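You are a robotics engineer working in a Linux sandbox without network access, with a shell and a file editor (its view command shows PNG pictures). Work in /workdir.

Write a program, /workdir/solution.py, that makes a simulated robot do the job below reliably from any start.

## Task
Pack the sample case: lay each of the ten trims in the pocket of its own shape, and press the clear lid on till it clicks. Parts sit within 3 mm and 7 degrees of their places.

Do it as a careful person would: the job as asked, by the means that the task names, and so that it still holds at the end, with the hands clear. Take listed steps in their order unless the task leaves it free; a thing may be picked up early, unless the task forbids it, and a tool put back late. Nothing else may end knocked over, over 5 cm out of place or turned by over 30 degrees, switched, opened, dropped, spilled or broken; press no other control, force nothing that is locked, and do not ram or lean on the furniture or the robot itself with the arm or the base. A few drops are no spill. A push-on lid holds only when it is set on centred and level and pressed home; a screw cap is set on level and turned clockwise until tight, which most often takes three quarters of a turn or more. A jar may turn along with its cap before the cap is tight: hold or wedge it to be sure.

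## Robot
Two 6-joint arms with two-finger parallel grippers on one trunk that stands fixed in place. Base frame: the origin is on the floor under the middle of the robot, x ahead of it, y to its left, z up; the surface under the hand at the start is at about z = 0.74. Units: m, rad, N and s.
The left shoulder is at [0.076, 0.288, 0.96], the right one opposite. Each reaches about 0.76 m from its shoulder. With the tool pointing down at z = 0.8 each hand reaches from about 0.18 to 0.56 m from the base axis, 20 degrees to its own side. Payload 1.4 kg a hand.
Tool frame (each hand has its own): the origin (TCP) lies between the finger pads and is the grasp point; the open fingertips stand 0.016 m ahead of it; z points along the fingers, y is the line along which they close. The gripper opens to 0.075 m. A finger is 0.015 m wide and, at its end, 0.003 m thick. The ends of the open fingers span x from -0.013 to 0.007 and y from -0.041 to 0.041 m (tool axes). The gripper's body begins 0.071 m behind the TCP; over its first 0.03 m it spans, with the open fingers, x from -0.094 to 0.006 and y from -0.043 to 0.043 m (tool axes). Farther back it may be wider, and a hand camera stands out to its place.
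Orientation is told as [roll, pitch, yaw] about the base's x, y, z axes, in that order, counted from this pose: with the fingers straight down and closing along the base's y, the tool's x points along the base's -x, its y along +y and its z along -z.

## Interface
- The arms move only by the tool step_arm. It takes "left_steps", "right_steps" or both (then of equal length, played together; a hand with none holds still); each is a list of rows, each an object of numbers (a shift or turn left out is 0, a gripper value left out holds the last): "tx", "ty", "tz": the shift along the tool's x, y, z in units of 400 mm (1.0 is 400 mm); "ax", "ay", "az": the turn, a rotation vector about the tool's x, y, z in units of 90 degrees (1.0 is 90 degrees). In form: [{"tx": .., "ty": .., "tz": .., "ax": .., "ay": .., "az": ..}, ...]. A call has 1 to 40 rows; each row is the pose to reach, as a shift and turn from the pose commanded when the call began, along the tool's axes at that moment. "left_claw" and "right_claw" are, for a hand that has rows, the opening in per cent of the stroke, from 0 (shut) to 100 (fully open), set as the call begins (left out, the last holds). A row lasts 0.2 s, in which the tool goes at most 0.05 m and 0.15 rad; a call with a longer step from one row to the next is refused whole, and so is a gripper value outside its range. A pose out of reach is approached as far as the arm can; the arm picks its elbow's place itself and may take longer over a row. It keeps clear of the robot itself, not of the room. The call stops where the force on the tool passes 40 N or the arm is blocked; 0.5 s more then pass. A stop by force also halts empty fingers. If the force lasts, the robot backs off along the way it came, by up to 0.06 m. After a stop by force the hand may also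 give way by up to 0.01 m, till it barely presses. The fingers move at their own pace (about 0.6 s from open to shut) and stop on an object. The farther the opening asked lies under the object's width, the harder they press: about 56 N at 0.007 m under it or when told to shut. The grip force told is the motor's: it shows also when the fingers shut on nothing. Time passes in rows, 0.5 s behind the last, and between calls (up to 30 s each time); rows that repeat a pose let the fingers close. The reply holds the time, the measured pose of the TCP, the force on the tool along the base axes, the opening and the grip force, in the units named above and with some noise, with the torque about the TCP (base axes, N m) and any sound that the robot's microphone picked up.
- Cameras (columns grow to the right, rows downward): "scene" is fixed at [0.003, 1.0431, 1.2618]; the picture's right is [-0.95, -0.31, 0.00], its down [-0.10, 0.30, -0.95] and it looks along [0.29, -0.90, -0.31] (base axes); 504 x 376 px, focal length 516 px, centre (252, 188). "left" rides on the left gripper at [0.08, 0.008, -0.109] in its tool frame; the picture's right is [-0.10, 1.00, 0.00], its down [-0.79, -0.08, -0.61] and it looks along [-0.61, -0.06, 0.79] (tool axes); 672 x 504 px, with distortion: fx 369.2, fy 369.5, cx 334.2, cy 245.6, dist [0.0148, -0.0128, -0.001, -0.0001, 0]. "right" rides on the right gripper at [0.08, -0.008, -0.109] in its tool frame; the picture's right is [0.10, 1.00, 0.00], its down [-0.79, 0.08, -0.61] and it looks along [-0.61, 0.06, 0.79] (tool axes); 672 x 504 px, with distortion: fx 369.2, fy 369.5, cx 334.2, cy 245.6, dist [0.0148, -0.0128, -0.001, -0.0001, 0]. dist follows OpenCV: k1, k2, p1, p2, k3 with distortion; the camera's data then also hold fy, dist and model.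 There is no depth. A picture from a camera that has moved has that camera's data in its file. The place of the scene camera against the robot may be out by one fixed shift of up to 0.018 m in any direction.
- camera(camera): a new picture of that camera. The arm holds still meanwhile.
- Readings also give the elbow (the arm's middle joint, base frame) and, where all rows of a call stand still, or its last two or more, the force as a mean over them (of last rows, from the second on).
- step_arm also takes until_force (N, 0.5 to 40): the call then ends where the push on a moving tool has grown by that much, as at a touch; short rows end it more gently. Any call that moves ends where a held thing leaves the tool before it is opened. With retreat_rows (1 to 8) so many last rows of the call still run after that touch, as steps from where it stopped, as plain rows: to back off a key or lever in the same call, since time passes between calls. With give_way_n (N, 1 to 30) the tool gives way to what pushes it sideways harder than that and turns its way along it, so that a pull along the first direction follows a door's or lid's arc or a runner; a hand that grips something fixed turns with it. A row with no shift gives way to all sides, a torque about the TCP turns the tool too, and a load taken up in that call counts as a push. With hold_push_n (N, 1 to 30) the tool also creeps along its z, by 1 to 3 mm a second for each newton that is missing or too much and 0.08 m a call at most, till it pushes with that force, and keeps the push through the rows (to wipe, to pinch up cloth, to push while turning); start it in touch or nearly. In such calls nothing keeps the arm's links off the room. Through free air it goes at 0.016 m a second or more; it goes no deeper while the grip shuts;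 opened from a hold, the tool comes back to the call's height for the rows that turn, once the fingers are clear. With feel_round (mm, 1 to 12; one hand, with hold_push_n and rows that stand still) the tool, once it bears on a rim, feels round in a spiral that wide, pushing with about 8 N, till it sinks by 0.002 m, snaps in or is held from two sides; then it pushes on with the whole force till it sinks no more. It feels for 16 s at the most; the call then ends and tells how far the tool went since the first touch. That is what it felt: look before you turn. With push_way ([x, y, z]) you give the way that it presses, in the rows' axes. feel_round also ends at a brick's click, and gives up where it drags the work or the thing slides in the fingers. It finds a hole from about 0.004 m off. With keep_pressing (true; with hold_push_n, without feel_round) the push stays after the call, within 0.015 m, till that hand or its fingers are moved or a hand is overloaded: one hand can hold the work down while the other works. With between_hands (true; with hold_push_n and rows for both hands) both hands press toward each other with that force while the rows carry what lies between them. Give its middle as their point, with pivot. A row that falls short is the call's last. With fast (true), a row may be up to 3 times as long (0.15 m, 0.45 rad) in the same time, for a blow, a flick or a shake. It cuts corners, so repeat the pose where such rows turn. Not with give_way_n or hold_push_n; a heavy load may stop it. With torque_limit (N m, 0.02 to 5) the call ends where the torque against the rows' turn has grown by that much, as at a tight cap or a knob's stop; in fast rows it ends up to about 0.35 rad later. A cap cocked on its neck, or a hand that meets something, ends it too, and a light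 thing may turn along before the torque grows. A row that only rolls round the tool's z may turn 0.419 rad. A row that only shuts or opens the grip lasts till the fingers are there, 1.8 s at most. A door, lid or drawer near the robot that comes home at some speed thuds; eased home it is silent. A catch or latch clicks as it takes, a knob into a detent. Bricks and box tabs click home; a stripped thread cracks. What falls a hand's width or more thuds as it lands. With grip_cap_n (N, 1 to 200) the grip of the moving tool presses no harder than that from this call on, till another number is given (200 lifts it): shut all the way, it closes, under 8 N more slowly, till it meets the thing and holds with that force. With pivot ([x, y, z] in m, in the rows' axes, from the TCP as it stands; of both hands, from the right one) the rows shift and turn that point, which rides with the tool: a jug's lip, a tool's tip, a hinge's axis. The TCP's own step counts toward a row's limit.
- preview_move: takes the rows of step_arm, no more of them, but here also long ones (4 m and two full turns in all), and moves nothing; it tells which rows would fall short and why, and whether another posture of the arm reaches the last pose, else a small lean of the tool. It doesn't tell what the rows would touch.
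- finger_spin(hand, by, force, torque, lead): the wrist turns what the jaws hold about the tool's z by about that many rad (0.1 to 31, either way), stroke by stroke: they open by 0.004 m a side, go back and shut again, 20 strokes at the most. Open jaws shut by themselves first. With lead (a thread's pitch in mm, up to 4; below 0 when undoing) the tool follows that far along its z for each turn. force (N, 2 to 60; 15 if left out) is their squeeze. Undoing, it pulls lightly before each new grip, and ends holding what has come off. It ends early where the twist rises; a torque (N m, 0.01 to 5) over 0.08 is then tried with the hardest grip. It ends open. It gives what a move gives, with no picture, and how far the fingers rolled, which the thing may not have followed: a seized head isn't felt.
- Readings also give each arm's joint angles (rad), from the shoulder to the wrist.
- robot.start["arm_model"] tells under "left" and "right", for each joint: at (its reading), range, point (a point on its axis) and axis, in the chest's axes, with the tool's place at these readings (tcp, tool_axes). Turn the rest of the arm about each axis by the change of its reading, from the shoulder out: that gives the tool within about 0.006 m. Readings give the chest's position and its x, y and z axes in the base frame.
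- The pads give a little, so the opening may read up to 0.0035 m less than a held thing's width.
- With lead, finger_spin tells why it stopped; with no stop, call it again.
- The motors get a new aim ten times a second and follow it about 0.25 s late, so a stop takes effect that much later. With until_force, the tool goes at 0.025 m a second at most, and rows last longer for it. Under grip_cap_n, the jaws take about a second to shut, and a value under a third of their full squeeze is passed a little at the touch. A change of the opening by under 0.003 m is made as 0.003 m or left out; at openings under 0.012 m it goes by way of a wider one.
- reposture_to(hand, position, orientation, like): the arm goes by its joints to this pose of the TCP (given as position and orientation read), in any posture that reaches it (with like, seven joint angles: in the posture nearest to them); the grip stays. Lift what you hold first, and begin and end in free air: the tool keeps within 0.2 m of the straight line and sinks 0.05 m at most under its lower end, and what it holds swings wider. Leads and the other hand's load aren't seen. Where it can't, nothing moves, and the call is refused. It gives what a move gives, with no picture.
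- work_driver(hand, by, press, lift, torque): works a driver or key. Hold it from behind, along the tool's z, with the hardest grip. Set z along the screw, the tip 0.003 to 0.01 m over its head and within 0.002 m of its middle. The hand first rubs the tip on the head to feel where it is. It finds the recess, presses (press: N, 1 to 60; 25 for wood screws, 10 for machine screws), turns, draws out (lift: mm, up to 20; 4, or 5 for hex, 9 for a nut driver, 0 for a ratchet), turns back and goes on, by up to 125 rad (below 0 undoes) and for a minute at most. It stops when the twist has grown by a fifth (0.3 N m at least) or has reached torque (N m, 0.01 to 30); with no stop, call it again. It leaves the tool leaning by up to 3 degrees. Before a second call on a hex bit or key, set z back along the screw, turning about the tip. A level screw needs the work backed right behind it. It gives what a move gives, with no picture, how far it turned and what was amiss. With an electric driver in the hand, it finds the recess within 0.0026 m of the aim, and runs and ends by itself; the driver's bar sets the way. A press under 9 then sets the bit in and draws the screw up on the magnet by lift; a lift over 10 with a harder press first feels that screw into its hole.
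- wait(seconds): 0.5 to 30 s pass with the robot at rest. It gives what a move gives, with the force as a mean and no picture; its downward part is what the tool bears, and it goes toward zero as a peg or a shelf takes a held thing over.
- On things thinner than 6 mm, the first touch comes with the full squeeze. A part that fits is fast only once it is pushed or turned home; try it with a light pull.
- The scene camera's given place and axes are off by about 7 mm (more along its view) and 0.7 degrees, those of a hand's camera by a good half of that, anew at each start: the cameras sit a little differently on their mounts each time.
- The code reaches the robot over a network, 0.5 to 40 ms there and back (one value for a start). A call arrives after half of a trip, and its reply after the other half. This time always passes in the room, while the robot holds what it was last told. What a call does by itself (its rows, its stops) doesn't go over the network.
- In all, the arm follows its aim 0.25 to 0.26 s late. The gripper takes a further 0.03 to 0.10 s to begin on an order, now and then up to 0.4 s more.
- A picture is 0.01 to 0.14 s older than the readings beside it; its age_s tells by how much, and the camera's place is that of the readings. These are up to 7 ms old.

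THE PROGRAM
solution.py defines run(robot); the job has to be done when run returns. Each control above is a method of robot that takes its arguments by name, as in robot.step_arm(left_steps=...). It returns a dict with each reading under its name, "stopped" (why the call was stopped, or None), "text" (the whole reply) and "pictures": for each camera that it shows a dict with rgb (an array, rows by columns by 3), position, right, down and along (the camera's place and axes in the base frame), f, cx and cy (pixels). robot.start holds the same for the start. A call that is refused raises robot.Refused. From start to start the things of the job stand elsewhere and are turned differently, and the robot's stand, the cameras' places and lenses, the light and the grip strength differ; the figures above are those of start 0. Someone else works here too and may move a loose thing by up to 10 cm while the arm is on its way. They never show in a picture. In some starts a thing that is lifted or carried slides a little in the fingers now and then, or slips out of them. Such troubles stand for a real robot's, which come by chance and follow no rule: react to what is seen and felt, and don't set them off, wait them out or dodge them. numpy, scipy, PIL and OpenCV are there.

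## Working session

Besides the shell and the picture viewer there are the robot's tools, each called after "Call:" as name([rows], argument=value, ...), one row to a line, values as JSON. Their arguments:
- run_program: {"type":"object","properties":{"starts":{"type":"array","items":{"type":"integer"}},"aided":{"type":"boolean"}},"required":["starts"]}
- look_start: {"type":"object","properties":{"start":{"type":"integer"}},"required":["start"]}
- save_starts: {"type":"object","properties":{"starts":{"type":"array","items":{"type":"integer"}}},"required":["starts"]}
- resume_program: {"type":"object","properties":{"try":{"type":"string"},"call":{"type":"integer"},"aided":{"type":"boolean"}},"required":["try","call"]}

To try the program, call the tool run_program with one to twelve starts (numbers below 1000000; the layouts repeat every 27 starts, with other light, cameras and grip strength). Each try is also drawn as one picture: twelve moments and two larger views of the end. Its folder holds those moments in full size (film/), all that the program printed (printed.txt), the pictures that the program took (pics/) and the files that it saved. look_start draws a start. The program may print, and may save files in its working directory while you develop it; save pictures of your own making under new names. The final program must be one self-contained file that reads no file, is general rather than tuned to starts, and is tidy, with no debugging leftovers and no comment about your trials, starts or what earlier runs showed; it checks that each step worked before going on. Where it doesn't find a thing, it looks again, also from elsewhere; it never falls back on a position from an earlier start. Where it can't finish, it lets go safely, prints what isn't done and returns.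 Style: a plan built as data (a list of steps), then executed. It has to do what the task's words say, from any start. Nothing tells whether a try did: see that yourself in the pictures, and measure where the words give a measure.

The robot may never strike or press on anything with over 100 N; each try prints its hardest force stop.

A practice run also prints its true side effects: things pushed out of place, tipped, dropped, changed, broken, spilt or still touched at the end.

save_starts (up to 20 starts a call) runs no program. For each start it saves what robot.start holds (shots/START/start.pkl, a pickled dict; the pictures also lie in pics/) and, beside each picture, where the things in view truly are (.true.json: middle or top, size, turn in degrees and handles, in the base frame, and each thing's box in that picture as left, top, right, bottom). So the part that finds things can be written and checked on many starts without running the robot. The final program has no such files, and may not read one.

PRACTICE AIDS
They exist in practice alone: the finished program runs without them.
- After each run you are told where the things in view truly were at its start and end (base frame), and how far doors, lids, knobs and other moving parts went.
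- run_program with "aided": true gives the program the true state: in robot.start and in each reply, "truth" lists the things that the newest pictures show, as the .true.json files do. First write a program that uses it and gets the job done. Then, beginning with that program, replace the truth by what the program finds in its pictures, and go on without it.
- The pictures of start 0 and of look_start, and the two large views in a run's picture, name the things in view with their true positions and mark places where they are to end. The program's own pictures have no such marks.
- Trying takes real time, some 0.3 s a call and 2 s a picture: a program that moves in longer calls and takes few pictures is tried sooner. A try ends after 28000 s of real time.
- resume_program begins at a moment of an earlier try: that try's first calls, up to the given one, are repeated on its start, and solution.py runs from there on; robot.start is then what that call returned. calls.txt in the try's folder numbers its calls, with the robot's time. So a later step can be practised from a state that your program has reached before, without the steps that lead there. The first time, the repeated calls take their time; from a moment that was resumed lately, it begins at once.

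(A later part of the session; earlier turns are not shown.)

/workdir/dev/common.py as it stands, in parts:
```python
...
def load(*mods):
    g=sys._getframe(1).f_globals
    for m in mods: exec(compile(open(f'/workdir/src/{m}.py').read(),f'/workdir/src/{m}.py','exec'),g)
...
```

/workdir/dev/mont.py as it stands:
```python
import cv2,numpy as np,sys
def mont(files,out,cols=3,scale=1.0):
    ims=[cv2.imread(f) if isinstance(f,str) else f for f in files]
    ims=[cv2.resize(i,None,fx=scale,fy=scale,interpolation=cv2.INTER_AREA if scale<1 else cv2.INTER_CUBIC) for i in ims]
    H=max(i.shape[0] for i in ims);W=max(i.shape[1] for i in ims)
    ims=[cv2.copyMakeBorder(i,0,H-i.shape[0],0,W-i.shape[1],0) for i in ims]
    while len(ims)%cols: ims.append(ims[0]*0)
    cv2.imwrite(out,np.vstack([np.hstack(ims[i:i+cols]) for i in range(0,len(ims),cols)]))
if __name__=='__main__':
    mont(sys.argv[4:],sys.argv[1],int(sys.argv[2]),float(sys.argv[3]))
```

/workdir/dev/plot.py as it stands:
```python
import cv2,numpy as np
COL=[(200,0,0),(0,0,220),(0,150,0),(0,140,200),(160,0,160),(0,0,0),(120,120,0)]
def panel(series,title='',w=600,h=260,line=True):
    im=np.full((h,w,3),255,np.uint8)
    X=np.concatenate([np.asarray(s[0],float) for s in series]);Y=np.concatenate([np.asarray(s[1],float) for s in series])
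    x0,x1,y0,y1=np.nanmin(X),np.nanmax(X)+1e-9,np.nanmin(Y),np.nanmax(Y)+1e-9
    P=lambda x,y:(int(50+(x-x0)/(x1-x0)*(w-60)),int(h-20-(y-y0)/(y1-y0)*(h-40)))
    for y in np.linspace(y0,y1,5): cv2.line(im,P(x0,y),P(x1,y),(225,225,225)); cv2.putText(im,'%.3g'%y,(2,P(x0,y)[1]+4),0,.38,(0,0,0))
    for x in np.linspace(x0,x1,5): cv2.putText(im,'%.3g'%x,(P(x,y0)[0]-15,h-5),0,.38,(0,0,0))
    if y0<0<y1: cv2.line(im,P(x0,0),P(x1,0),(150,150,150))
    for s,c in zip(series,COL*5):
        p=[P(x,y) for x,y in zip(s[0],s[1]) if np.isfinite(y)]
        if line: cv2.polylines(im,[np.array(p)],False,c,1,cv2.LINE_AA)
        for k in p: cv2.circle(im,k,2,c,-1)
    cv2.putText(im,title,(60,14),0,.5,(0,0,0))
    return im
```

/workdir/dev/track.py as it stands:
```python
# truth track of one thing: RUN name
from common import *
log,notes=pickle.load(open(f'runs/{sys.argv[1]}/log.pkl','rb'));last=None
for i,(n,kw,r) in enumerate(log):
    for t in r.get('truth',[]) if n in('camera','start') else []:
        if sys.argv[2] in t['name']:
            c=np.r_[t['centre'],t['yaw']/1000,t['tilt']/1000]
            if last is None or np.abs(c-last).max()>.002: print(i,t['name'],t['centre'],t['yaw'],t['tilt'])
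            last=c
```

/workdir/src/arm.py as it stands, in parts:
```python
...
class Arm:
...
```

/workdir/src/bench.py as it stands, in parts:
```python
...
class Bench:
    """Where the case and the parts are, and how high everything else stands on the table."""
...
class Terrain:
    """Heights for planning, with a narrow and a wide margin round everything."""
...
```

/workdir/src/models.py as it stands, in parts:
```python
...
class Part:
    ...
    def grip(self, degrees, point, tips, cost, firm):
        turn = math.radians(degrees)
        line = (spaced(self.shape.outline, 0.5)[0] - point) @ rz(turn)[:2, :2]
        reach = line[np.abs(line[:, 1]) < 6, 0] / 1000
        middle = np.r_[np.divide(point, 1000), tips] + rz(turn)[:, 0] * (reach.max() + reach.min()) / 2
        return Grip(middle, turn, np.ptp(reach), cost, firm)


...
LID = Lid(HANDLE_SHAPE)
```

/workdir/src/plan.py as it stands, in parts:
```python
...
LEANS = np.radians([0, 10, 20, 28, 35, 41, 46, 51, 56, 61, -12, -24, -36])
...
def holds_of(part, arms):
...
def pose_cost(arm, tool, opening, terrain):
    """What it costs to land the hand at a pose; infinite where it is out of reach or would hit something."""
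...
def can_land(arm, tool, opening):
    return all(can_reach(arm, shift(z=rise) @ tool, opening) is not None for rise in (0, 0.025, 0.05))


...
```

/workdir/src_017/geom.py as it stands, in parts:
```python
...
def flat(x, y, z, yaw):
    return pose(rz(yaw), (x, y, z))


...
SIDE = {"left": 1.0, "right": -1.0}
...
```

```bash
cd /workdir && python dev/track.py 020_start11 "sample case" | grep -v lid; python dev/track.py 020_start11 buckle; python dev/track.py 020_start11 slider; python dev/track.py 020_start11 lid; grep -n "slider" runs/020_start11/dbg.txt | grep -v "seated\|refit" | cut -c1-140; python dev/track.py 020_start1 buckle;python dev/track.py 020_start1 oval; cat dev/t8.py dev/pics.py
```

```text
0 sample case [0.419, -0.008, 0.75] -89.0 0
6 sample case [0.419, -0.008, 0.75] -89.0 0
9 sample case [0.419, -0.008, 0.75] -89.0 0
12 sample case [0.419, -0.008, 0.75] -89.0 0
15 sample case [0.419, -0.008, 0.75] -89.0 0
18 sample case [0.419, -0.008, 0.75] -89.0 0
21 sample case [0.419, -0.008, 0.75] -89.0 0
24 sample case [0.419, -0.008, 0.75] -89.0 0
27 sample case [0.419, -0.008, 0.75] -89.0 0
33 sample case [0.419, -0.008, 0.75] -89.0 0
36 sample case [0.419, -0.008, 0.75] -89.0 0
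39 sample case [0.419, -0.008, 0.75] -89.0 0
42 sample case [0.419, -0.008, 0.75] -89.0 0
45 sample case [0.419, -0.008, 0.75] -89.0 0
48 sample case [0.419, -0.008, 0.75] -89.0 0
51 sample case [0.419, -0.008, 0.75] -89.0 0
54 sample case [0.419, -0.008, 0.75] -89.0 0
57 sample case [0.419, -0.008, 0.75] -89.0 0
60 sample case [0.419, -0.008, 0.75] -89.0 0
63 sample case [0.419, -0.008, 0.75] -89.0 0
66 sample case [0.419, -0.008, 0.75] -89.0 0
69 sample case [0.419, -0.008, 0.75] -89.0 0
79 sample case [0.419, -0.008, 0.75] -89.0 0
82 sample case [0.419, -0.008, 0.75] -89.0 0
85 sample case [0.419, -0.008, 0.75] -89.0 0
88 sample case [0.419, -0.008, 0.75] -89.0 0
91 sample case [0.419, -0.008, 0.75] -89.0 0
96 sample case [0.419, -0.008, 0.75] -89.0 0
101 sample case [0.419, -0.008, 0.75] -89.0 0
110 sample case [0.419, -0.008, 0.75] -89.0 0
113 sample case [0.419, -0.008, 0.75] -89.0 0
116 sample case [0.419, -0.008, 0.75] -89.0 0
121 sample case [0.419, -0.008, 0.75] -89.0 0
129 sample case [0.419, -0.008, 0.75] -89.0 0
134 sample case [0.419, -0.008, 0.75] -89.0 0
143 sample case [0.419, -0.008, 0.75] -89.0 0
146 sample case [0.419, -0.008, 0.75] -89.0 0
149 sample case [0.419, -0.008, 0.75] -89.0 0
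152 sample case [0.419, -0.008, 0.75] -89.0 0
155 sample case [0.419, -0.008, 0.75] -89.0 0
160 sample case [0.419, -0.008, 0.75] -89.0 0
163 sample case [0.419, -0.008, 0.75] -89.0 0
166 sample case [0.419, -0.008, 0.75] -89.0 0
175 sample case [0.419, -0.008, 0.75] -89.0 0
178 sample case [0.419, -0.008, 0.75] -89.0 0
181 sample case [0.419, -0.008, 0.75] -89.0 0
184 sample case [0.419, -0.008, 0.75] -89.0 0
187 sample case [0.419, -0.008, 0.75] -89.0 0
190 sample case [0.419, -0.008, 0.75] -89.0 0
193 sample case [0.419, -0.008, 0.75] -89.0 0
198 sample case [0.419, -0.008, 0.75] -89.0 0
204 sample case [0.419, -0.008, 0.75] -89.0 0
207 sample case [0.419, -0.008, 0.75] -89.0 0
212 sample case [0.419, -0.008, 0.75] -89.0 0
215 sample case [0.419, -0.008, 0.75] -89.0 0
218 sample case [0.419, -0.008, 0.75] -89.0 0
227 sample case [0.419, -0.008, 0.75] -89.0 0
230 sample case [0.419, -0.008, 0.75] -89.0 0
233 sample case [0.419, -0.008, 0.75] -89.0 0
238 sample case [0.419, -0.008, 0.75] -89.0 0
244 sample case [0.419, -0.008, 0.75] -89.0 0
247 sample case [0.419, -0.008, 0.75] -89.0 0
258 sample case [0.419, -0.008, 0.75] -89.0 0
261 sample case [0.419, -0.008, 0.75] -89.0 0
264 sample case [0.419, -0.008, 0.75] -89.0 0
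269 sample case [0.419, -0.008, 0.75] -89.0 0
277 sample case [0.419, -0.008, 0.75] -89.0 0
280 sample case [0.419, -0.008, 0.75] -89.0 0
289 sample case [0.419, -0.008, 0.75] -89.0 0
292 sample case [0.419, -0.008, 0.75] -89.0 0
295 sample case [0.419, -0.008, 0.75] -89.0 0
300 sample case [0.419, -0.008, 0.75] -89.0 0
306 sample case [0.419, -0.008, 0.75] -89.0 0
309 sample case [0.419, -0.008, 0.75] -89.0 0
318 sample case [0.419, -0.008, 0.75] -89.0 0
321 sample case [0.419, -0.008, 0.75] -89.0 0
324 sample case [0.419, -0.008, 0.75] -89.0 0
329 sample case [0.419, -0.008, 0.75] -89.0 0
332 sample case [0.419, -0.008, 0.75] -89.0 0
339 sample case [0.419, -0.008, 0.75] -89.0 0
350 sample case [0.419, -0.008, 0.75] -89.0 0
359 sample case [0.419, -0.008, 0.75] -89.0 0
362 sample case [0.419, -0.008, 0.75] -89.0 0
365 sample case [0.419, -0.008, 0.75] -89.0 0
376 sample case [0.419, -0.008, 0.75] -89.0 0
379 sample case [0.419, -0.008, 0.75] -89.0 0
382 sample case [0.419, -0.008, 0.75] -89.0 0
387 sample case [0.419, -0.008, 0.75] -89.0 0
395 sample case [0.419, -0.008, 0.75] -89.0 0
398 sample case [0.419, -0.008, 0.75] -89.0 0
407 sample case [0.419, -0.008, 0.75] -89.0 0
410 sample case [0.419, -0.008, 0.75] -89.0 0
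413 sample case [0.419, -0.008, 0.75] -89.0 0
416 sample case [0.419, -0.008, 0.75] -89.0 0
427 sample case [0.419, -0.008, 0.75] -89.0 0
430 sample case [0.419, -0.008, 0.75] -89.0 0
435 sample case [0.419, -0.008, 0.75] -89.0 0
448 sample case [0.419, -0.008, 0.75] -89.0 0
457 sample case [0.419, -0.008, 0.75] -89.0 0
463 sample case [0.419, -0.008, 0.75] -89.0 0
466 sample case [0.419, -0.008, 0.75] -89.0 0
477 sample case [0.419, -0.008, 0.75] -89.0 0
480 sample case [0.419, -0.008, 0.75] -89.0 0
483 sample case [0.419, -0.008, 0.75] -89.0 0
488 sample case [0.419, -0.008, 0.75] -89.0 0
496 sample case [0.419, -0.008, 0.75] -89.0 0
499 sample case [0.419, -0.008, 0.75] -89.0 0
508 sample case [0.419, -0.008, 0.75] -89.0 0
511 sample case [0.419, -0.008, 0.75] -89.0 0
516 sample case [0.419, -0.008, 0.75] -89.0 0
527 sample case [0.419, -0.008, 0.75] -89.0 0
536 sample case [0.419, -0.008, 0.75] -89.0 0
544 sample case [0.419, -0.008, 0.75] -89.0 0
547 sample case [0.419, -0.008, 0.75] -89.0 0
556 sample case [0.419, -0.008, 0.75] -89.0 0
559 sample case [0.419, -0.008, 0.75] -89.0 0
562 sample case [0.419, -0.008, 0.75] -89.0 0
567 sample case [0.419, -0.008, 0.75] -89.0 0
570 sample case [0.419, -0.008, 0.75] -89.0 0
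573 sample case [0.419, -0.008, 0.75] -89.0 0
576 sample case [0.419, -0.008, 0.75] -89.0 0
579 sample case [0.419, -0.008, 0.75] -89.0 0
589 sample case [0.419, -0.008, 0.75] -89.0 0
597 sample case [0.419, -0.008, 0.75] -89.0 0
600 sample case [0.419, -0.008, 0.75] -89.0 0
613 sample case [0.419, -0.008, 0.75] -89.0 0
616 sample case [0.419, -0.008, 0.75] -89.0 0
619 sample case [0.419, -0.008, 0.75] -89.0 0
622 sample case [0.419, -0.008, 0.75] -89.0 0
625 sample case [0.419, -0.008, 0.75] -89.0 0
635 sample case [0.419, -0.008, 0.75] -89.0 0
643 sample case [0.419, -0.008, 0.75] -89.0 0
648 sample case [0.419, -0.008, 0.75] -89.0 0
659 sample case [0.402, -0.004, 0.75] -83.0 0
662 sample case [0.402, -0.004, 0.75] -83.0 0
671 sample case [0.402, -0.004, 0.75] -83.0 0
676 sample case [0.402, -0.004, 0.75] -83.0 0
679 sample case [0.402, -0.004, 0.75] -83.0 0
688 sample case [0.402, -0.004, 0.75] -83.0 0
691 sample case [0.402, -0.004, 0.75] -83.0 0
694 sample case [0.402, -0.004, 0.75] -83.0 0
709 sample case [0.402, -0.004, 0.75] -83.0 0
0 strap buckle [0.554, 0.209, 0.746] 141.0 0
289 strap buckle [0.442, 0.099, 0.797] -90.0 2
292 strap buckle [0.448, 0.091, 0.776] -89.0 0
295 strap buckle [0.448, 0.092, 0.762] -89.0 0
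659 strap buckle [0.391, 0.097, 0.769] -93.0 164
688 strap buckle [0.389, 0.098, 0.769] -98.0 165
694 strap buckle [0.392, 0.097, 0.767] -94.0 180
0 strap slider [0.709, 0.067, 0.745] 95.0 0
407 strap slider [0.704, 0.108, 0.745] -74.0 180
427 strap slider [0.699, 0.114, 0.745] -43.0 180
448 strap slider [0.402, -0.204, 0.78] -54.0 177
457 strap slider [0.409, -0.208, 0.745] -52.0 180
477 strap slider [0.452, -0.06, 0.825] 88.0 179
480 strap slider [0.45, -0.056, 0.777] 91.0 180
483 strap slider [0.45, -0.057, 0.762] 91.0 180
659 strap slider [0.438, -0.05, 0.761] 97.0 180
0 strap slider [0.709, 0.067, 0.745] 95.0 0
0 sample case lid [0.588, -0.014, 0.764] -87.0 0
6 strap slider [0.709, 0.067, 0.745] 95.0 0
6 sample case lid [0.588, -0.014, 0.764] -87.0 0
9 strap slider [0.709, 0.067, 0.745] 95.0 0
9 sample case lid [0.588, -0.014, 0.764] -87.0 0
12 strap slider [0.709, 0.067, 0.745] 95.0 0
12 sample case lid [0.588, -0.014, 0.764] -87.0 0
15 strap slider [0.709, 0.067, 0.745] 95.0 0
15 sample case lid [0.588, -0.014, 0.764] -87.0 0
18 strap slider [0.709, 0.067, 0.745] 95.0 0
18 sample case lid [0.588, -0.014, 0.764] -87.0 0
21 strap slider [0.709, 0.067, 0.745] 95.0 0
21 sample case lid [0.588, -0.014, 0.764] -87.0 0
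24 strap slider [0.709, 0.067, 0.745] 95.0 0
24 sample case lid [0.588, -0.014, 0.764] -87.0 0
27 strap slider [0.709, 0.067, 0.745] 95.0 0
27 sample case lid [0.588, -0.014, 0.764] -87.0 0
33 strap slider [0.709, 0.067, 0.745] 95.0 0
33 sample case lid [0.588, -0.014, 0.764] -87.0 0
36 strap slider [0.709, 0.067, 0.745] 95.0 0
36 sample case lid [0.588, -0.014, 0.764] -87.0 0
39 strap slider [0.709, 0.067, 0.745] 95.0 0
39 sample case lid [0.588, -0.014, 0.764] -87.0 0
42 strap slider [0.709, 0.067, 0.745] 95.0 0
42 sample case lid [0.588, -0.014, 0.764] -87.0 0
45 strap slider [0.709, 0.067, 0.745] 95.0 0
45 sample case lid [0.588, -0.014, 0.764] -87.0 0
48 strap slider [0.709, 0.067, 0.745] 95.0 0
48 sample case lid [0.588, -0.014, 0.764] -87.0 0
51 strap slider [0.709, 0.067, 0.745] 95.0 0
51 sample case lid [0.588, -0.014, 0.764] -87.0 0
54 strap slider [0.709, 0.067, 0.745] 95.0 0
54 sample case lid [0.588, -0.014, 0.764] -87.0 0
57 strap slider [0.709, 0.067, 0.745] 95.0 0
57 sample case lid [0.588, -0.014, 0.764] -87.0 0
60 strap slider [0.709, 0.067, 0.745] 95.0 0
60 sample case lid [0.588, -0.014, 0.764] -87.0 0
63 strap slider [0.709, 0.067, 0.745] 95.0 0
63 sample case lid [0.588, -0.014, 0.764] -87.0 0
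66 strap slider [0.709, 0.067, 0.745] 95.0 0
66 sample case lid [0.588, -0.014, 0.764] -87.0 0
69 strap slider [0.709, 0.067, 0.745] 95.0 0
69 sample case lid [0.588, -0.014, 0.764] -87.0 0
79 strap slider [0.709, 0.067, 0.745] 95.0 0
79 sample case lid [0.588, -0.014, 0.764] -87.0 0
82 strap slider [0.709, 0.067, 0.745] 95.0 0
82 sample case lid [0.588, -0.014, 0.764] -87.0 0
85 strap slider [0.709, 0.067, 0.745] 95.0 0
85 sample case lid [0.588, -0.014, 0.764] -87.0 0
88 strap slider [0.709, 0.067, 0.745] 95.0 0
88 sample case lid [0.588, -0.014, 0.764] -87.0 0
91 strap slider [0.709, 0.067, 0.745] 95.0 0
91 sample case lid [0.588, -0.014, 0.764] -87.0 0
96 strap slider [0.709, 0.067, 0.745] 95.0 0
96 sample case lid [0.588, -0.014, 0.764] -87.0 0
101 strap slider [0.709, 0.067, 0.745] 95.0 0
101 sample case lid [0.588, -0.014, 0.764] -87.0 0
110 strap slider [0.709, 0.067, 0.745] 95.0 0
110 sample case lid [0.588, -0.014, 0.764] -87.0 0
113 strap slider [0.709, 0.067, 0.745] 95.0 0
113 sample case lid [0.588, -0.014, 0.764] -87.0 0
116 strap slider [0.709, 0.067, 0.745] 95.0 0
116 sample case lid [0.588, -0.014, 0.764] -87.0 0
121 strap slider [0.709, 0.067, 0.745] 95.0 0
121 sample case lid [0.588, -0.014, 0.764] -87.0 0
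129 strap slider [0.709, 0.067, 0.745] 95.0 0
129 sample case lid [0.588, -0.014, 0.764] -87.0 0
134 strap slider [0.709, 0.067, 0.745] 95.0 0
134 sample case lid [0.588, -0.014, 0.764] -87.0 0
143 strap slider [0.709, 0.067, 0.745] 95.0 0
143 sample case lid [0.588, -0.014, 0.764] -87.0 0
146 strap slider [0.709, 0.067, 0.745] 95.0 0
146 sample case lid [0.588, -0.014, 0.764] -87.0 0
149 strap slider [0.709, 0.067, 0.745] 95.0 0
149 sample case lid [0.588, -0.014, 0.764] -87.0 0
152 strap slider [0.709, 0.067, 0.745] 95.0 0
152 sample case lid [0.588, -0.014, 0.764] -87.0 0
155 strap slider [0.709, 0.067, 0.745] 95.0 0
155 sample case lid [0.588, -0.014, 0.764] -87.0 0
160 strap slider [0.709, 0.067, 0.745] 95.0 0
160 sample case lid [0.588, -0.014, 0.764] -87.0 0
163 strap slider [0.709, 0.067, 0.745] 95.0 0
163 sample case lid [0.588, -0.014, 0.764] -87.0 0
166 strap slider [0.709, 0.067, 0.745] 95.0 0
166 sample case lid [0.588, -0.014, 0.764] -87.0 0
175 strap slider [0.709, 0.067, 0.745] 95.0 0
175 sample case lid [0.588, -0.014, 0.764] -87.0 0
178 strap slider [0.709, 0.067, 0.745] 95.0 0
178 sample case lid [0.588, -0.014, 0.764] -87.0 0
181 strap slider [0.709, 0.067, 0.745] 95.0 0
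181 sample case lid [0.588, -0.014, 0.764] -87.0 0
184 strap slider [0.709, 0.067, 0.745] 95.0 0
184 sample case lid [0.588, -0.014, 0.764] -87.0 0
187 strap slider [0.709, 0.067, 0.745] 95.0 0
187 sample case lid [0.588, -0.014, 0.764] -87.0 0
190 strap slider [0.709, 0.067, 0.745] 95.0 0
190 sample case lid [0.588, -0.014, 0.764] -87.0 0
193 strap slider [0.709, 0.067, 0.745] 95.0 0
193 sample case lid [0.588, -0.014, 0.764] -87.0 0
198 strap slider [0.709, 0.067, 0.745] 95.0 0
198 sample case lid [0.588, -0.014, 0.764] -87.0 0
204 strap slider [0.709, 0.067, 0.745] 95.0 0
204 sample case lid [0.588, -0.014, 0.764] -87.0 0
207 strap slider [0.709, 0.067, 0.745] 95.0 0
207 sample case lid [0.588, -0.014, 0.764] -87.0 0
212 strap slider [0.709, 0.067, 0.745] 95.0 0
212 sample case lid [0.588, -0.014, 0.764] -87.0 0
215 strap slider [0.709, 0.067, 0.745] 95.0 0
215 sample case lid [0.588, -0.014, 0.764] -87.0 0
218 strap slider [0.709, 0.067, 0.745] 95.0 0
218 sample case lid [0.588, -0.014, 0.764] -87.0 0
227 strap slider [0.709, 0.067, 0.745] 95.0 0
227 sample case lid [0.588, -0.014, 0.764] -87.0 0
230 strap slider [0.709, 0.067, 0.745] 95.0 0
230 sample case lid [0.588, -0.014, 0.764] -87.0 0
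233 strap slider [0.709, 0.067, 0.745] 95.0 0
233 sample case lid [0.588, -0.014, 0.764] -87.0 0
238 strap slider [0.709, 0.067, 0.745] 95.0 0
238 sample case lid [0.588, -0.014, 0.764] -87.0 0
244 strap slider [0.709, 0.067, 0.745] 95.0 0
244 sample case lid [0.588, -0.014, 0.764] -87.0 0
247 strap slider [0.709, 0.067, 0.745] 95.0 0
247 sample case lid [0.588, -0.014, 0.764] -87.0 0
258 strap slider [0.709, 0.067, 0.745] 95.0 0
258 sample case lid [0.588, -0.014, 0.764] -87.0 0
261 strap slider [0.709, 0.067, 0.745] 95.0 0
261 sample case lid [0.588, -0.014, 0.764] -87.0 0
264 strap slider [0.709, 0.067, 0.745] 95.0 0
264 sample case lid [0.588, -0.014, 0.764] -87.0 0
269 strap slider [0.709, 0.067, 0.745] 95.0 0
269 sample case lid [0.588, -0.014, 0.764] -87.0 0
277 strap slider [0.709, 0.067, 0.745] 95.0 0
277 sample case lid [0.588, -0.014, 0.764] -87.0 0
280 strap slider [0.709, 0.067, 0.745] 95.0 0
280 sample case lid [0.588, -0.014, 0.764] -87.0 0
289 strap slider [0.709, 0.067, 0.745] 95.0 0
289 sample case lid [0.588, -0.014, 0.764] -87.0 0
292 strap slider [0.709, 0.067, 0.745] 95.0 0
292 sample case lid [0.588, -0.014, 0.764] -87.0 0
295 strap slider [0.709, 0.067, 0.745] 95.0 0
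295 sample case lid [0.588, -0.014, 0.764] -87.0 0
300 strap slider [0.709, 0.067, 0.745] 95.0 0
300 sample case lid [0.588, -0.014, 0.764] -87.0 0
306 strap slider [0.709, 0.067, 0.745] 95.0 0
306 sample case lid [0.588, -0.014, 0.764] -87.0 0
309 strap slider [0.709, 0.067, 0.745] 95.0 0
309 sample case lid [0.588, -0.014, 0.764] -87.0 0
318 strap slider [0.709, 0.067, 0.745] 95.0 0
318 sample case lid [0.588, -0.014, 0.764] -87.0 0
321 strap slider [0.709, 0.067, 0.745] 95.0 0
321 sample case lid [0.588, -0.014, 0.764] -87.0 0
324 strap slider [0.709, 0.067, 0.745] 95.0 0
324 sample case lid [0.588, -0.014, 0.764] -87.0 0
329 strap slider [0.709, 0.067, 0.745] 95.0 0
329 sample case lid [0.588, -0.014, 0.764] -87.0 0
332 strap slider [0.709, 0.067, 0.745] 95.0 0
332 sample case lid [0.588, -0.014, 0.764] -87.0 0
339 strap slider [0.709, 0.067, 0.745] 95.0 0
339 sample case lid [0.588, -0.014, 0.764] -87.0 0
350 strap slider [0.709, 0.067, 0.745] 95.0 0
350 sample case lid [0.588, -0.014, 0.764] -87.0 0
359 strap slider [0.709, 0.067, 0.745] 95.0 0
359 sample case lid [0.588, -0.014, 0.764] -87.0 0
362 strap slider [0.709, 0.067, 0.745] 95.0 0
362 sample case lid [0.588, -0.014, 0.764] -87.0 0
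365 strap slider [0.709, 0.067, 0.745] 95.0 0
365 sample case lid [0.588, -0.014, 0.764] -87.0 0
376 strap slider [0.709, 0.067, 0.745] 95.0 0
376 sample case lid [0.588, -0.014, 0.764] -87.0 0
379 strap slider [0.709, 0.067, 0.745] 95.0 0
379 sample case lid [0.588, -0.014, 0.764] -87.0 0
382 strap slider [0.709, 0.067, 0.745] 95.0 0
382 sample case lid [0.588, -0.014, 0.764] -87.0 0
387 strap slider [0.709, 0.067, 0.745] 95.0 0
387 sample case lid [0.588, -0.014, 0.764] -87.0 0
395 strap slider [0.709, 0.067, 0.745] 95.0 0
395 sample case lid [0.588, -0.014, 0.764] -87.0 0
398 strap slider [0.709, 0.067, 0.745] 95.0 0
398 sample case lid [0.588, -0.014, 0.764] -87.0 0
407 strap slider [0.704, 0.108, 0.745] -74.0 180
407 sample case lid [0.588, -0.014, 0.764] -87.0 0
410 strap slider [0.704, 0.108, 0.745] -74.0 180
410 sample case lid [0.588, -0.014, 0.764] -87.0 0
413 strap slider [0.704, 0.108, 0.745] -74.0 180
413 sample case lid [0.588, -0.014, 0.764] -87.0 0
416 strap slider [0.704, 0.108, 0.745] -74.0 180
416 sample case lid [0.588, -0.014, 0.764] -87.0 0
427 strap slider [0.699, 0.114, 0.745] -43.0 180
427 sample case lid [0.588, -0.014, 0.764] -87.0 0
430 strap slider [0.699, 0.114, 0.745] -43.0 180
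430 sample case lid [0.588, -0.014, 0.764] -87.0 0
435 strap slider [0.699, 0.114, 0.745] -43.0 180
435 sample case lid [0.588, -0.014, 0.764] -87.0 0
448 strap slider [0.402, -0.204, 0.78] -54.0 177
448 sample case lid [0.587, -0.015, 0.764] -87.0 0
457 strap slider [0.409, -0.208, 0.745] -52.0 180
457 sample case lid [0.587, -0.015, 0.764] -87.0 0
463 strap slider [0.409, -0.208, 0.745] -52.0 180
463 sample case lid [0.587, -0.015, 0.764] -87.0 0
466 strap slider [0.409, -0.208, 0.745] -52.0 180
466 sample case lid [0.587, -0.015, 0.764] -87.0 0
477 strap slider [0.452, -0.06, 0.825] 88.0 179
477 sample case lid [0.587, -0.015, 0.764] -87.0 0
480 strap slider [0.45, -0.056, 0.777] 91.0 180
480 sample case lid [0.587, -0.015, 0.764] -87.0 0
483 strap slider [0.45, -0.057, 0.762] 91.0 180
483 sample case lid [0.587, -0.015, 0.764] -87.0 0
488 strap slider [0.45, -0.058, 0.761] 91.0 180
488 sample case lid [0.587, -0.015, 0.764] -87.0 0
496 strap slider [0.45, -0.058, 0.761] 91.0 180
496 sample case lid [0.587, -0.015, 0.764] -87.0 0
499 strap slider [0.45, -0.058, 0.761] 91.0 180
499 sample case lid [0.587, -0.015, 0.764] -87.0 0
508 strap slider [0.45, -0.058, 0.761] 91.0 180
508 sample case lid [0.587, -0.015, 0.764] -87.0 0
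511 strap slider [0.45, -0.058, 0.761] 91.0 180
511 sample case lid [0.587, -0.015, 0.764] -87.0 0
516 strap slider [0.45, -0.058, 0.761] 91.0 180
516 sample case lid [0.587, -0.015, 0.764] -87.0 0
527 strap slider [0.45, -0.058, 0.761] 91.0 180
527 sample case lid [0.587, -0.016, 0.764] -87.0 0
536 strap slider [0.45, -0.058, 0.761] 91.0 180
536 sample case lid [0.587, -0.016, 0.764] -87.0 0
544 strap slider [0.45, -0.058, 0.761] 91.0 180
544 sample case lid [0.587, -0.016, 0.764] -87.0 0
547 strap slider [0.45, -0.058, 0.761] 91.0 180
547 sample case lid [0.587, -0.016, 0.764] -87.0 0
556 strap slider [0.45, -0.058, 0.761] 91.0 180
556 sample case lid [0.587, -0.016, 0.764] -87.0 0
559 strap slider [0.45, -0.058, 0.761] 91.0 180
559 sample case lid [0.587, -0.016, 0.764] -87.0 0
562 strap slider [0.45, -0.058, 0.761] 91.0 180
562 sample case lid [0.587, -0.016, 0.764] -87.0 0
567 strap slider [0.45, -0.058, 0.761] 91.0 180
567 sample case lid [0.587, -0.016, 0.764] -87.0 0
570 strap slider [0.45, -0.058, 0.761] 91.0 180
570 sample case lid [0.587, -0.016, 0.764] -87.0 0
573 strap slider [0.45, -0.058, 0.761] 91.0 180
573 sample case lid [0.587, -0.016, 0.764] -87.0 0
576 strap slider [0.45, -0.058, 0.761] 91.0 180
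576 sample case lid [0.587, -0.016, 0.764] -87.0 0
579 strap slider [0.45, -0.058, 0.761] 91.0 180
579 sample case lid [0.587, -0.016, 0.764] -87.0 0
589 strap slider [0.45, -0.058, 0.761] 91.0 180
589 sample case lid [0.587, -0.016, 0.764] -87.0 0
597 strap slider [0.45, -0.058, 0.761] 91.0 180
597 sample case lid [0.587, -0.016, 0.764] -87.0 0
600 strap slider [0.45, -0.058, 0.761] 91.0 180
600 sample case lid [0.587, -0.016, 0.764] -87.0 0
613 strap slider [0.45, -0.058, 0.761] 91.0 180
613 sample case lid [0.597, -0.007, 0.764] -88.0 0
616 strap slider [0.45, -0.058, 0.761] 91.0 180
616 sample case lid [0.597, -0.007, 0.764] -88.0 0
619 strap slider [0.45, -0.058, 0.761] 91.0 180
619 sample case lid [0.597, -0.007, 0.764] -88.0 0
622 strap slider [0.45, -0.058, 0.761] 91.0 180
622 sample case lid [0.597, -0.007, 0.764] -88.0 0
625 strap slider [0.45, -0.058, 0.761] 91.0 180
625 sample case lid [0.597, -0.007, 0.764] -88.0 0
635 strap slider [0.45, -0.058, 0.761] 91.0 180
635 sample case lid [0.597, -0.007, 0.764] -88.0 0
643 strap slider [0.45, -0.058, 0.761] 91.0 180
643 sample case lid [0.597, -0.007, 0.764] -88.0 0
648 strap slider [0.45, -0.058, 0.761] 91.0 180
648 sample case lid [0.597, -0.007, 0.764] -88.0 0
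659 strap slider [0.438, -0.05, 0.761] 97.0 180
659 sample case lid [0.423, -0.009, 0.824] -89.0 4
662 strap slider [0.438, -0.05, 0.761] 97.0 180
662 sample case lid [0.547, -0.178, 0.817] -139.0 2
671 strap slider [0.438, -0.05, 0.761] 97.0 180
671 sample case lid [0.548, -0.183, 0.764] -139.0 0
676 strap slider [0.438, -0.05, 0.761] 97.0 180
676 sample case lid [0.548, -0.183, 0.764] -139.0 0
679 strap slider [0.438, -0.05, 0.761] 97.0 180
679 sample case lid [0.548, -0.183, 0.764] -139.0 0
688 strap slider [0.438, -0.05, 0.761] 97.0 180
688 sample case lid [0.401, -0.014, 0.815] -85.0 3
691 strap slider [0.438, -0.05, 0.761] 97.0 180
691 sample case lid [0.4, -0.005, 0.797] -84.0 1
694 strap slider [0.438, -0.05, 0.761] 97.0 180
694 sample case lid [0.402, -0.004, 0.778] -83.0 0
709 strap slider [0.438, -0.05, 0.761] 97.0 180
709 sample case lid [0.402, -0.004, 0.776] -83.0 0
13:111s c91 p26 found strap slider 0.8552 [0.7097 0.0666 0.74] 95 0.0009
205:565s c387 p87 MOVE strap slider left 46 drag 2.6409
212:608s c410 p91 found strap slider 0.88 [0.7054 0.1084 0.7399] 106 0.0009
213:608s c410 p91 MOVE strap slider left 51 135 loose relay 6.2782
219:623s c422 p93 SETBACK the strap slider was not gripped
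220:623s c422 p93 FAILED lay the strap slider in its pocket the strap slider was not gripped
221:627s c427 p94 found strap slider 0.9079 [0.6989 0.1151 0.74] 137 0.0019
222:627s c427 p94 MOVE strap slider left 51 90 firm relay 5.4795
236:669s c457 p98 MOVE strap slider right 0 90 firm direct 0.0001
0 strap buckle [0.504, 0.153, 0.746] -158.0 0
256 strap buckle [0.407, 0.122, 0.806] -91.0 2
259 strap buckle [0.411, 0.115, 0.776] -91.0 0
262 strap buckle [0.408, 0.115, 0.763] -91.0 0
554 strap buckle [0.457, 0.071, 0.757] 88.0 149
596 strap buckle [0.459, 0.071, 0.757] 88.0 150
599 strap buckle [0.46, 0.073, 0.757] 87.0 151
605 strap buckle [0.464, 0.082, 0.757] 88.0 178
608 strap buckle [0.465, 0.083, 0.753] 89.0 162
611 strap buckle [0.464, 0.083, 0.758] 89.0 180
614 strap buckle [0.465, 0.083, 0.753] 89.0 162
617 strap buckle [0.465, 0.083, 0.758] 89.0 180
620 strap buckle [0.466, 0.083, 0.753] 89.0 162
623 strap buckle [0.465, 0.083, 0.758] 88.0 180
626 strap buckle [0.466, 0.083, 0.753] 88.0 162
629 strap buckle [0.469, 0.083, 0.753] 89.0 164
0 oval cord lock [0.245, 0.142, 0.746] 122.0 0
142 oval cord lock [0.259, 0.136, 0.807] 170.0 0
151 oval cord lock [0.269, 0.137, 0.746] 128.0 0
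166 oval cord lock [0.347, 0.113, 0.821] 89.0 1
169 oval cord lock [0.347, 0.116, 0.778] 89.0 0
172 oval cord lock [0.347, 0.116, 0.763] 89.0 0
611 oval cord lock [0.347, 0.115, 0.762] 91.0 0
632 oval cord lock [0.376, 0.097, 0.77] 52.0 90
from common import *
log,notes=pickle.load(open(f'runs/{sys.argv[1]}/log.pkl','rb'))
for i in map(int,sys.argv[2].split(',')):
    n,kw,r=log[i]; side=sys.argv[3]; other='left' if side=='right' else 'right'
    print('---',i,n,{k:(len(v) if isinstance(v,list) else v) for k,v in kw.items()}); print(' | '.join(l for l in r['text'].split('\n') if not l.startswith((other,'chest',side+'_j',side+'_e',side+' joints')))[:700])
# usage: pics.py run idx,idx.. [cols scale [x0 y0 x1 y1]]   (idx = picture count as printed by dbg)
from common import *
run=sys.argv[1]
files=[f for f in sorted(glob.glob(f'/workdir/runs/{run}/pics/*.png'),key=lambda f:int(os.path.basename(f).split('_')[0])) if not os.path.basename(f).startswith('000_')]
ims=[]
for i in sys.argv[2].split(','):
    im=cv2.imread(files[int(i)-1])
    if len(sys.argv)>5: x0,y0,x1,y1=map(int,sys.argv[5:9]);im=im[y0:y1,x0:x1].copy()
    cv2.putText(im,i,(2,12),0,.45,(255,255,255));ims.append(im)
mont(ims,'/workdir/out/m.png',int(sys.argv[3]) if len(sys.argv)>3 else 3,float(sys.argv[4]) if len(sys.argv)>4 else .75)
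```

```bash
cd /workdir && awk '/MOVE lid/{f=1} f' runs/020_start7/dbg.txt | grep -v "press 0\|sync\|seated\|  case\|FAILED" | cut -c1-150 | head -40
```

```text
818s c565 p116 MOVE lid left 56 drag 2.1887
824s c568 p117   refit lid 0.75 0.62 0.75 [1.4 5.8 -1 -4.3 -0.3 -9.3]
829s c570 p117   landed [2.1 -0.7 6.5] dq [0 -6 -8 5 3 -1] lag [-8 31 -12 -23 12 14]
832s c572 p117   landed [-1.8 0.4 -3.4] dq [0 2 4 3 1 1] lag [-7 28 -17 -24 12 12]
832s c573 p118   refit lid 0.75 0 0.88 [-0.3 -1.3 0.4 -3.5 -3.5 4.5]
838s c577 p118   landed [-0.4 -1.3 0.7] dq [-2 -2 3 -3 2 -1] lag [-6 31 -19 -20 10 15]
848s c584 p119   dragged None [-0.1433 0.0443 0]
852s c587 p120 found lid 0.6297 [0.7499 0.0857 0.7408] 83 0.007
852s c587 p120 MOVE lid left 51 drag 2.1264
857s c590 p121   refit lid 0.91 0.71 0.94 [1.7 2.4 -0.1 -6.4 -5.4 9.6]
861s c592 p121   landed [0.5 0.9 1.5] dq [2 -6 10 -9 1 0] lag [-9 34 5 -11 13 14]
861s c593 p122   refit lid 0.69 0.01 0.92 [0.4 -0.6 -1 5.4 -0.3 1.4]
867s c597 p122   landed [0.2 -1.3 0.1] dq [-2 0 2 -5 2 1] lag [-7 33 5 -8 11 13]
877s c604 p123   dragged None [-0.1433 0.0445 0]
882s c607 p124 found lid 0.7409 [0.7487 0.0871 0.7411] 84 0.0094
882s c607 p124 MOVE lid left 51 drag 2.0829
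888s c610 p125   refit lid 0.81 0.7 0.85 [1.1 1.7 -0.6 -7 2.3 1.3]
893s c612 p125   landed [-1.8 0.6 -1.7] dq [1 -3 10 0 -4 0] lag [-9 34 1 -15 17 14]
893s c613 p126   refit lid 0.73 0 0.93 [-0.2 -1.8 -0.6 6.6 -1.7 5.8]
898s c617 p126   landed [-0.8 -0.3 0] dq [-1 -1 0 5 1 -1] lag [-8 35 3 -21 15 14]
909s c624 p127   dragged None [-0.1433 0.0443 0]
913s c627 p128 found lid 0.7251 [0.7482 0.0866 0.741] 84 0.0031
913s c627 p128 MOVE lid left 51 drag 2.0472
920s c630 p129   refit lid 0.82 0.7 0.87 [1.7 0.8 -0.5 -0.2 -3.4 1.1]
924s c632 p129   landed [0.9 0 1.7] dq [0 -3 2 -5 1 2] lag [-9 35 5 -12 13 11]
924s c633 p130   refit lid 0.71 0.02 0.93 [-0.2 -1.3 -0.5 7.1 -1.5 6.5]
930s c637 p130   landed [0.1 -0.6 -0.6] dq [0 -1 6 -8 0 4] lag [-8 35 -1 -4 13 7]
940s c644 p131   dragged None [-0.1433 0.0444 0]
945s c647 p132 found lid 0.6616 [0.7489 0.0869 0.7412] 84 0.0082
945s c647 p132 MOVE lid left 51 drag 2.0855
951s c650 p133   refit lid 0.77 0.66 0.85 [1 1.4 -0.3 -7.4 0.7 5.3]
956s c652 p133   landed [-0.6 -0.9 -0.9] dq [-2 2 -2 4 4 4] lag [-7 31 7 -17 9 8]
956s c653 p134   refit lid 0.72 0.01 0.92 [-0.1 -1.5 -0.9 6.9 -1.3 3]
961s c657 p134   landed [-0.8 0.1 -0.5] dq [1 -5 12 -8 -3 -3] lag [-8 36 -5 -9 13 11]
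971s c662 p135   dragged None [-0.1433 0.0443 0]
981s c671 p138 found lid 0.6785 [0.7513 0.0867 0.741] 84 0.0059
981s c671 p138 MOVE lid left 51 drag 2.1074
986s c674 p139   refit lid 0.81 0.6 0.95 [2.2 2.2 -0.5 0.9 -2.3 7.2]
990s c676 p139   landed [-2.9 0 -4.5] dq [-1 5 -2 13 0 0] lag [-7 29 6 -27 12 11]
994s c678 p139   landed [1.3 0 2.5] dq [0 -4 3 -7 3 -2] lag [-7 33 3 -18 9 13]
```

```bash
cd /workdir && cat > dev/track.py <<'EOF'
# truth track of one thing: RUN exact-name
from common import *
log,notes=pickle.load(open(f'runs/{sys.argv[1]}/log.pkl','rb'));last=None;n_=0
for i,(n,kw,r) in enumerate(log):
    for t in r.get('truth',[]) if n in('camera','start') else []:
        if sys.argv[2]==t['name']:
            c=np.r_[t['centre'],t['yaw']/1000,t['tilt']/1000]
            if (last is None or np.abs(c-last).max()>.002) and n_<25: print(i,t['centre'],t['yaw'],t['tilt']);n_+=1
            last=c
EOF
awk '/MOVE lid/{f=1} f' runs/020_start24/dbg.txt | grep "MOVE\|  case\|over seat\|SETB" | cut -c1-120 | head -36; grep "dragged" runs/020_start11/dbg.txt runs/020_start24/dbg.txt; for s in 3 13; do awk '/MOVE lid/{f=1} f' runs/020_start$s/dbg.txt | grep "MOVE\|landed\|over seat\|SETB\|gripped" | cut -c1-100 | head -22; done
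```

```text
727s c492 p107 MOVE lid left 51 90 firm relay 4.9559
763s c518 p111 MOVE lid left 10 90 firm direct 0.1448
782s c533 p114   case 1 211 [-0.1 -1.9 0.4 -0.9 -1.1 -0.2]
786s c536 p115   case 0.99 202 [0 -0.2 0.3 -0.7 -1.1 0]
790s c539 p116   case 0.38 81 [-0.5 0.2 0.7 -1 -0.3 -3.2]
790s c539 p116   case searched 0.38 112 [18.3 -26.2 -18.4 -0.4 -3.1 -2.2]
790s c539 p116 SETBACK the case is not where it was
812s c556 p119   case 0.96 276 [1.2 0 0.7 -0.5 -1 -1.4]
812s c556 p119 MOVE lid left 0 90 firm direct 0.0001
832s c571 p122   case 0.99 208 [-2.5 -0.1 0.3 -0.9 0.3 2.2]
836s c574 p123   case 1 206 [0.6 0.6 0.3 -0.8 -1.5 -2]
840s c577 p124   case 0.48 91 [-0.3 -0.2 1.3 -1.5 1.1 2.6]
840s c577 p124   case searched 0.54 107 [-4.7 11.6 -1.8 -1.8 8.6 8.9]
840s c577 p124 SETBACK the case is not where it was
872s c598 p127   case 0.98 195 [-0.5 -0.6 0.5 -0.3 0.1 2.2]
875s c601 p128   case 1 222 [1.4 -0.7 0.4 -0.2 0.1 -1.9]
882s c604 p129   case 0.99 289 [1.5 3.1 0.7 5.3 -0.8 -0.1]
885s c607 p130   case 0.96 265 [-0.4 -0.1 0.9 1.1 -1.1 2.4]
899s c613 p131   case 0.99 312 [0.7 0.3 0.7 1.3 0 -2]
899s c613 p131 MOVE lid left 0 90 firm direct 0.0456
934s c633 p134   case 0.98 208 [-2.8 -1.9 0.3 -0.9 0.1 1.7]
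938s c636 p135   case 1 204 [0.2 -0.1 0.4 -0.7 -1.2 -1.7]
942s c639 p136   case 0.49 94 [-0.6 -0.5 0.9 -0.7 -1.1 -8.4]
942s c639 p136   case searched 0.46 107 [-10.1 11.7 -1.2 -5 9.9 2.4]
942s c639 p136 SETBACK the case is not where it was
975s c660 p139   case 1 312 [0.3 0 -0.1 -2.5 1.7 1.1]
975s c660 p139 MOVE lid left 0 90 firm direct 0.0406
1005s c679 p142   case 0.98 206 [-0.5 -0.1 0.2 -0.6 -0.5 0.2]
1009s c682 p143   case 0.99 204 [0.2 0.2 0.3 -0.8 -0.7 -1]
1013s c685 p144   case 0.45 84 [-0.8 -0.8 1.9 -1.1 0.2 -4.8]
1013s c685 p144   case searched 0.29 109 [55.6 19.1 -22.3 0 13.2 6.2]
1013s c685 p144 SETBACK the case is not where it was
1044s c706 p147   case 0.99 204 [-0.8 -0.8 0.5 -0.8 -0.1 0.8]
1048s c709 p148   case 1 221 [1.1 -0.5 0.5 -0.5 -0.8 -1.4]
1054s c712 p149   case 1 287 [1.5 3.1 0.5 4.9 -1.2 -0.2]
1058s c715 p150   case 0.96 251 [-0.2 -0.7 0.7 0.7 -0.8 1.8]
runs/020_start11/dbg.txt:602s c407 p90   dragged None [-0.0415 0.1126 0]
runs/020_start11/dbg.txt:752s c508 p107   dragged [-0.0305 0.0251 0.0009] [-0.111 0.1009 0]
runs/020_start24/dbg.txt:667s c451 p97   dragged [-0.148 0.0055 -0.0003] [-0.15 0.0026 0]
604s c423 p96 MOVE lid left 61 78 loose relay 8.155
614s c428 p97   landed [0.5 -1.7 4.6] dq [-1 -6 -4 5 -2 -1] lag [-6 33 -16 -21 19 14]
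618s c431 p98   landed [-2.6 0.8 -2.6] dq [-1 -4 14 -2 6 0] lag [-4 36 -30 -18 13 14]
622s c433 p98   landed [-0.3 -1.2 -0.7] dq [0 4 -9 10 -4 2] lag [-5 30 -14 -29 19 12]
623s c435 p98   gripped 0.0156 0.0188 53
636s c442 p99   landed [-0.7 2.9 -5.9] dq [1 4 6 -13 23 1] lag [-6 27 7 -7 -37 12]
640s c444 p99   landed [-1.4 0.8 3.8] dq [1 -15 10 4 5 1] lag [-7 42 -2 -13 -27 12]
642s c449 p100 SETBACK the lid is not where it was
648s c454 p101 MOVE lid left 0 90 firm direct 0.0407
661s c461 p102   landed [0.6 -0.6 0.3] dq [0 0 0 -2 -2 4] lag [-6 30 12 -14 -15 10]
666s c464 p103   landed [-0.5 -0.5 -1.5] dq [-1 -1 8 -8 4 2] lag [-4 31 4 -7 -19 9]
670s c466 p103   landed [1.2 -0.6 0.5] dq [-1 6 -13 8 2 0] lag [-4 25 21 -19 -19 10]
671s c468 p103   gripped 0.0156 0.016 53.3
686s c477 p104   landed [-1.7 -1 -5.2] dq [-1 6 11 -15 -6 0] lag [-4 24 1 0 -11 11]
690s c480 p105   landed [-0.6 -0.4 6.5] dq [-1 -7 -16 29 1 2] lag [-4 31 19 -31 -13 9]
690s c481 p106   over seat [1 -2 8.6 -1.1 4.9 -1.3] tips 34.4 slack -30.5972
695s c483 p106   landed [-0.4 -0.1 -0.1] dq [1 2 -3 5 -4 -3] lag [-5 22 6 -7 -8 14]
699s c486 p107   landed [-0.9 -1.1 -0.5] dq [-2 5 -6 6 2 3] lag [-2 18 10 -10 -12 9]
699s c487 p108   over seat [0.5 -0.5 1.2 -1.2 4.7 0.5] tips 34.4 slack -30.5972
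710s c498 p109 MOVE lid right 51 0 firm relay 5.5587
731s c506 p110   landed [0 2.6 4.3] dq [2 -6 0 -2 -1 2] lag [3 32 13 -14 -8 -12]
736s c508 p110   landed [-1 0.6 -2.9] dq [-1 4 1 0 6 -3] lag [5 27 12 -14 -14 -9]
740s c511 p111   landed [0.2 0.3 1.6] dq [-1 -1 -5 5 0 1] lag [5 30 17 -19 -11 -11]
744s c513 p111   landed [7 3.4 16] dq [1 -16 -3 -24 -9 5] lag [4 46 18 7 -3 -16]
748s c515 p111   landed [-3.1 -1.6 -4.5] dq [-1 4 -1 17 3 -4] lag [6 31 17 -22 -10 -10]
753s c517 p111   landed [-2.7 -1.4 -4.3] dq [0 4 1 12 -2 -2] lag [5 30 16 -26 -7 -10]
753s c517 p111 SETBACK the hand does not get down to the lid
754s c519 p111 MOVE lid right 51 0 firm relay 6.4509
762s c524 p112   landed [-0.9 1 0.3] dq [-1 -2 0 4 9 2] lag [5 33 15 -18 -17 -14]
766s c527 p113   landed [-0.2 0.4 -0.3] dq [0 0 2 -2 -1 -3] lag [5 33 14 -15 -15 -11]
767s c529 p113   gripped 0.0695 0.07 59.8
777s c536 p114   landed [-6.8 0.4 -10.1] dq [1 15 5 12 7 -3] lag [4 17 10 -28 -19 -8]
780s c538 p114   landed [-1.5 -1.2 0.6] dq [-1 -5 6 1 -3 2] lag [5 25 5 -27 -15 -11]
783s c543 p115 MOVE lid right 0 90 firm direct 0.0006
793s c548 p116   landed [1.1 -0.1 -0.6] dq [0 1 -1 -4 -3 -3] lag [5 27 14 -15 13 -8]
797s c551 p117   landed [-0.2 0.5 -0.8] dq [1 2 -1 1 -2 -2] lag [4 25 15 -16 15 -7]
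798s c553 p117   gripped 0.0156 0.016 60.2
813s c562 p118   landed [-1.3 0.9 -5.2] dq [1 11 4 -11 4 -1] lag [4 16 10 -7 8 -9]
817s c565 p119   landed [-0.5 0.5 0.6] dq [1 0 -3 4 -2 -3] lag [3 18 14 -13 10 -6]
817s c566 p120   over seat [-0.2 -0.5 1.9 2.8 -0.9 -0.3] tips 28.9 slack -30.9566
```

```bash
cd /workdir && cat > dev/errs.py <<'EOF'
from common import *
E=[]
for d in sorted(glob.glob('runs/01[789]_*')+glob.glob('runs/02*')):
    try: log,notes=pickle.load(open(d+'/log.pkl','rb'))
    except Exception as e: continue
    k=[n[3] for n in notes if n[0]=='bench']
    if k:
        for s in SIDE: E.append((d.split('start')[1],s,k[0]['arms'][s][0]))
E=list({(a,b):(a,b,c) for a,b,c in E}.values())
pickle.dump(E,open('out/errs.pkl','wb'))
print(len(E)); print([(a,b[0],int(c[3]*1e3),int(c[9]*1e3)) for a,b,c in E])
EOF
python dev/errs.py; cat > dev/lidreach.py <<'EOF'
from lay import *
E=pickle.load(open('out/errs.pkl','rb'));E.sort(key=lambda e:e[2][9])
b=Bench();b.relief[:]=0;b.case=flat(.3,-.3,.761,0)
def arm_of(e):
    a=Arm.__new__(Arm);a.side=e[1];a.errors=e[2];return a
base=list(LID.grips)
hi=lambda turns,x,z:[LID.grip(90+t,(s*x,0),z,1,False) for t in turns for s in(-1,1)]
ln=lambda z:[LID.grip(0,(0,y),z,1,False) for y in(-3,3)]
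sets={'now':(base,LEANS),'hi':(base+hi((0,-12,12),27,.039)+ln(.039),np.radians([46,51,56,60,63,66])),'hi24':(base+hi((0,-15,15,-30,30),27,.039)+ln(.039),np.radians([46,51,56,60,63,66]))}
for e in (E[0],E[len(E)//4],E[len(E)//2],E[-2]):
    a=arm_of(e);print(e[0],e[1],np.round(e[2][[3,9]]*1e3))
    for name,(g,leans) in sets.items():
        LID.grips=g;LEANS=leans;H=holds_of(LID,[a]);row=[]
        for yaw in (0,15,30,45,60,75,90):
            lo,hi_=.62,.8
            for _ in range(6):
                r=(lo+hi_)/2;P=flat(.06+r,.3*SIDE[a.side],.74,math.radians(yaw));b.loose={LID:P};t=Terrain(b,[LID])
                ok=any(pose_cost(a,P@h.tool,h.grip.opening,t)<99 and can_land(a,P@h.tool,h.grip.opening) for h in H)
                lo,hi_=(r,hi_) if ok else (lo,r)
            row.append(round(lo*1e3))
        print('  ',name,row)
EOF
OMP_NUM_THREADS=1 python dev/lidreach.py
```

```text
20
[('0', 'l', 81, 21), ('0', 'r', -22, -3), ('8', 'l', 12, 1), ('8', 'r', 10, 2), ('11', 'l', 4, 0), ('11', 'r', -18, -5), ('7', 'l', -51, -12), ('7', 'r', 34, 6), ('16', 'l', 25, 4), ('16', 'r', 19, 6), ('22', 'l', -15, -1), ('22', 'r', 40, 12), ('24', 'l', 8, 3), ('24', 'r', 2, 0), ('3', 'l', 72, 19), ('3', 'r', 44, 7), ('1', 'l', -21, -6), ('1', 'r', -38, -8), ('13', 'l', -9, -5), ('13', 'r', -1, 0)]
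7 left [-51. -12.]
   now [724, 721, 710, 685, 679, 696, 702]
   hi [735, 732, 721, 693, 685, 704, 710]
   hi24 [735, 732, 730, 718, 693, 704, 710]
0 right [-22.  -4.]
   now [738, 735, 724, 699, 693, 710, 718]
   hi [749, 747, 735, 707, 699, 718, 724]
   hi24 [749, 747, 744, 732, 707, 718, 724]
8 left [12.  2.]
   now [741, 741, 730, 704, 699, 716, 721]
   hi [755, 752, 741, 713, 704, 724, 730]
   hi24 [755, 752, 749, 738, 713, 724, 730]
3 left [72. 20.]
   now [741, 741, 730, 704, 699, 716, 721]
   hi [755, 752, 741, 713, 704, 724, 730]
   hi24 [755, 752, 749, 738, 713, 724, 730]
```

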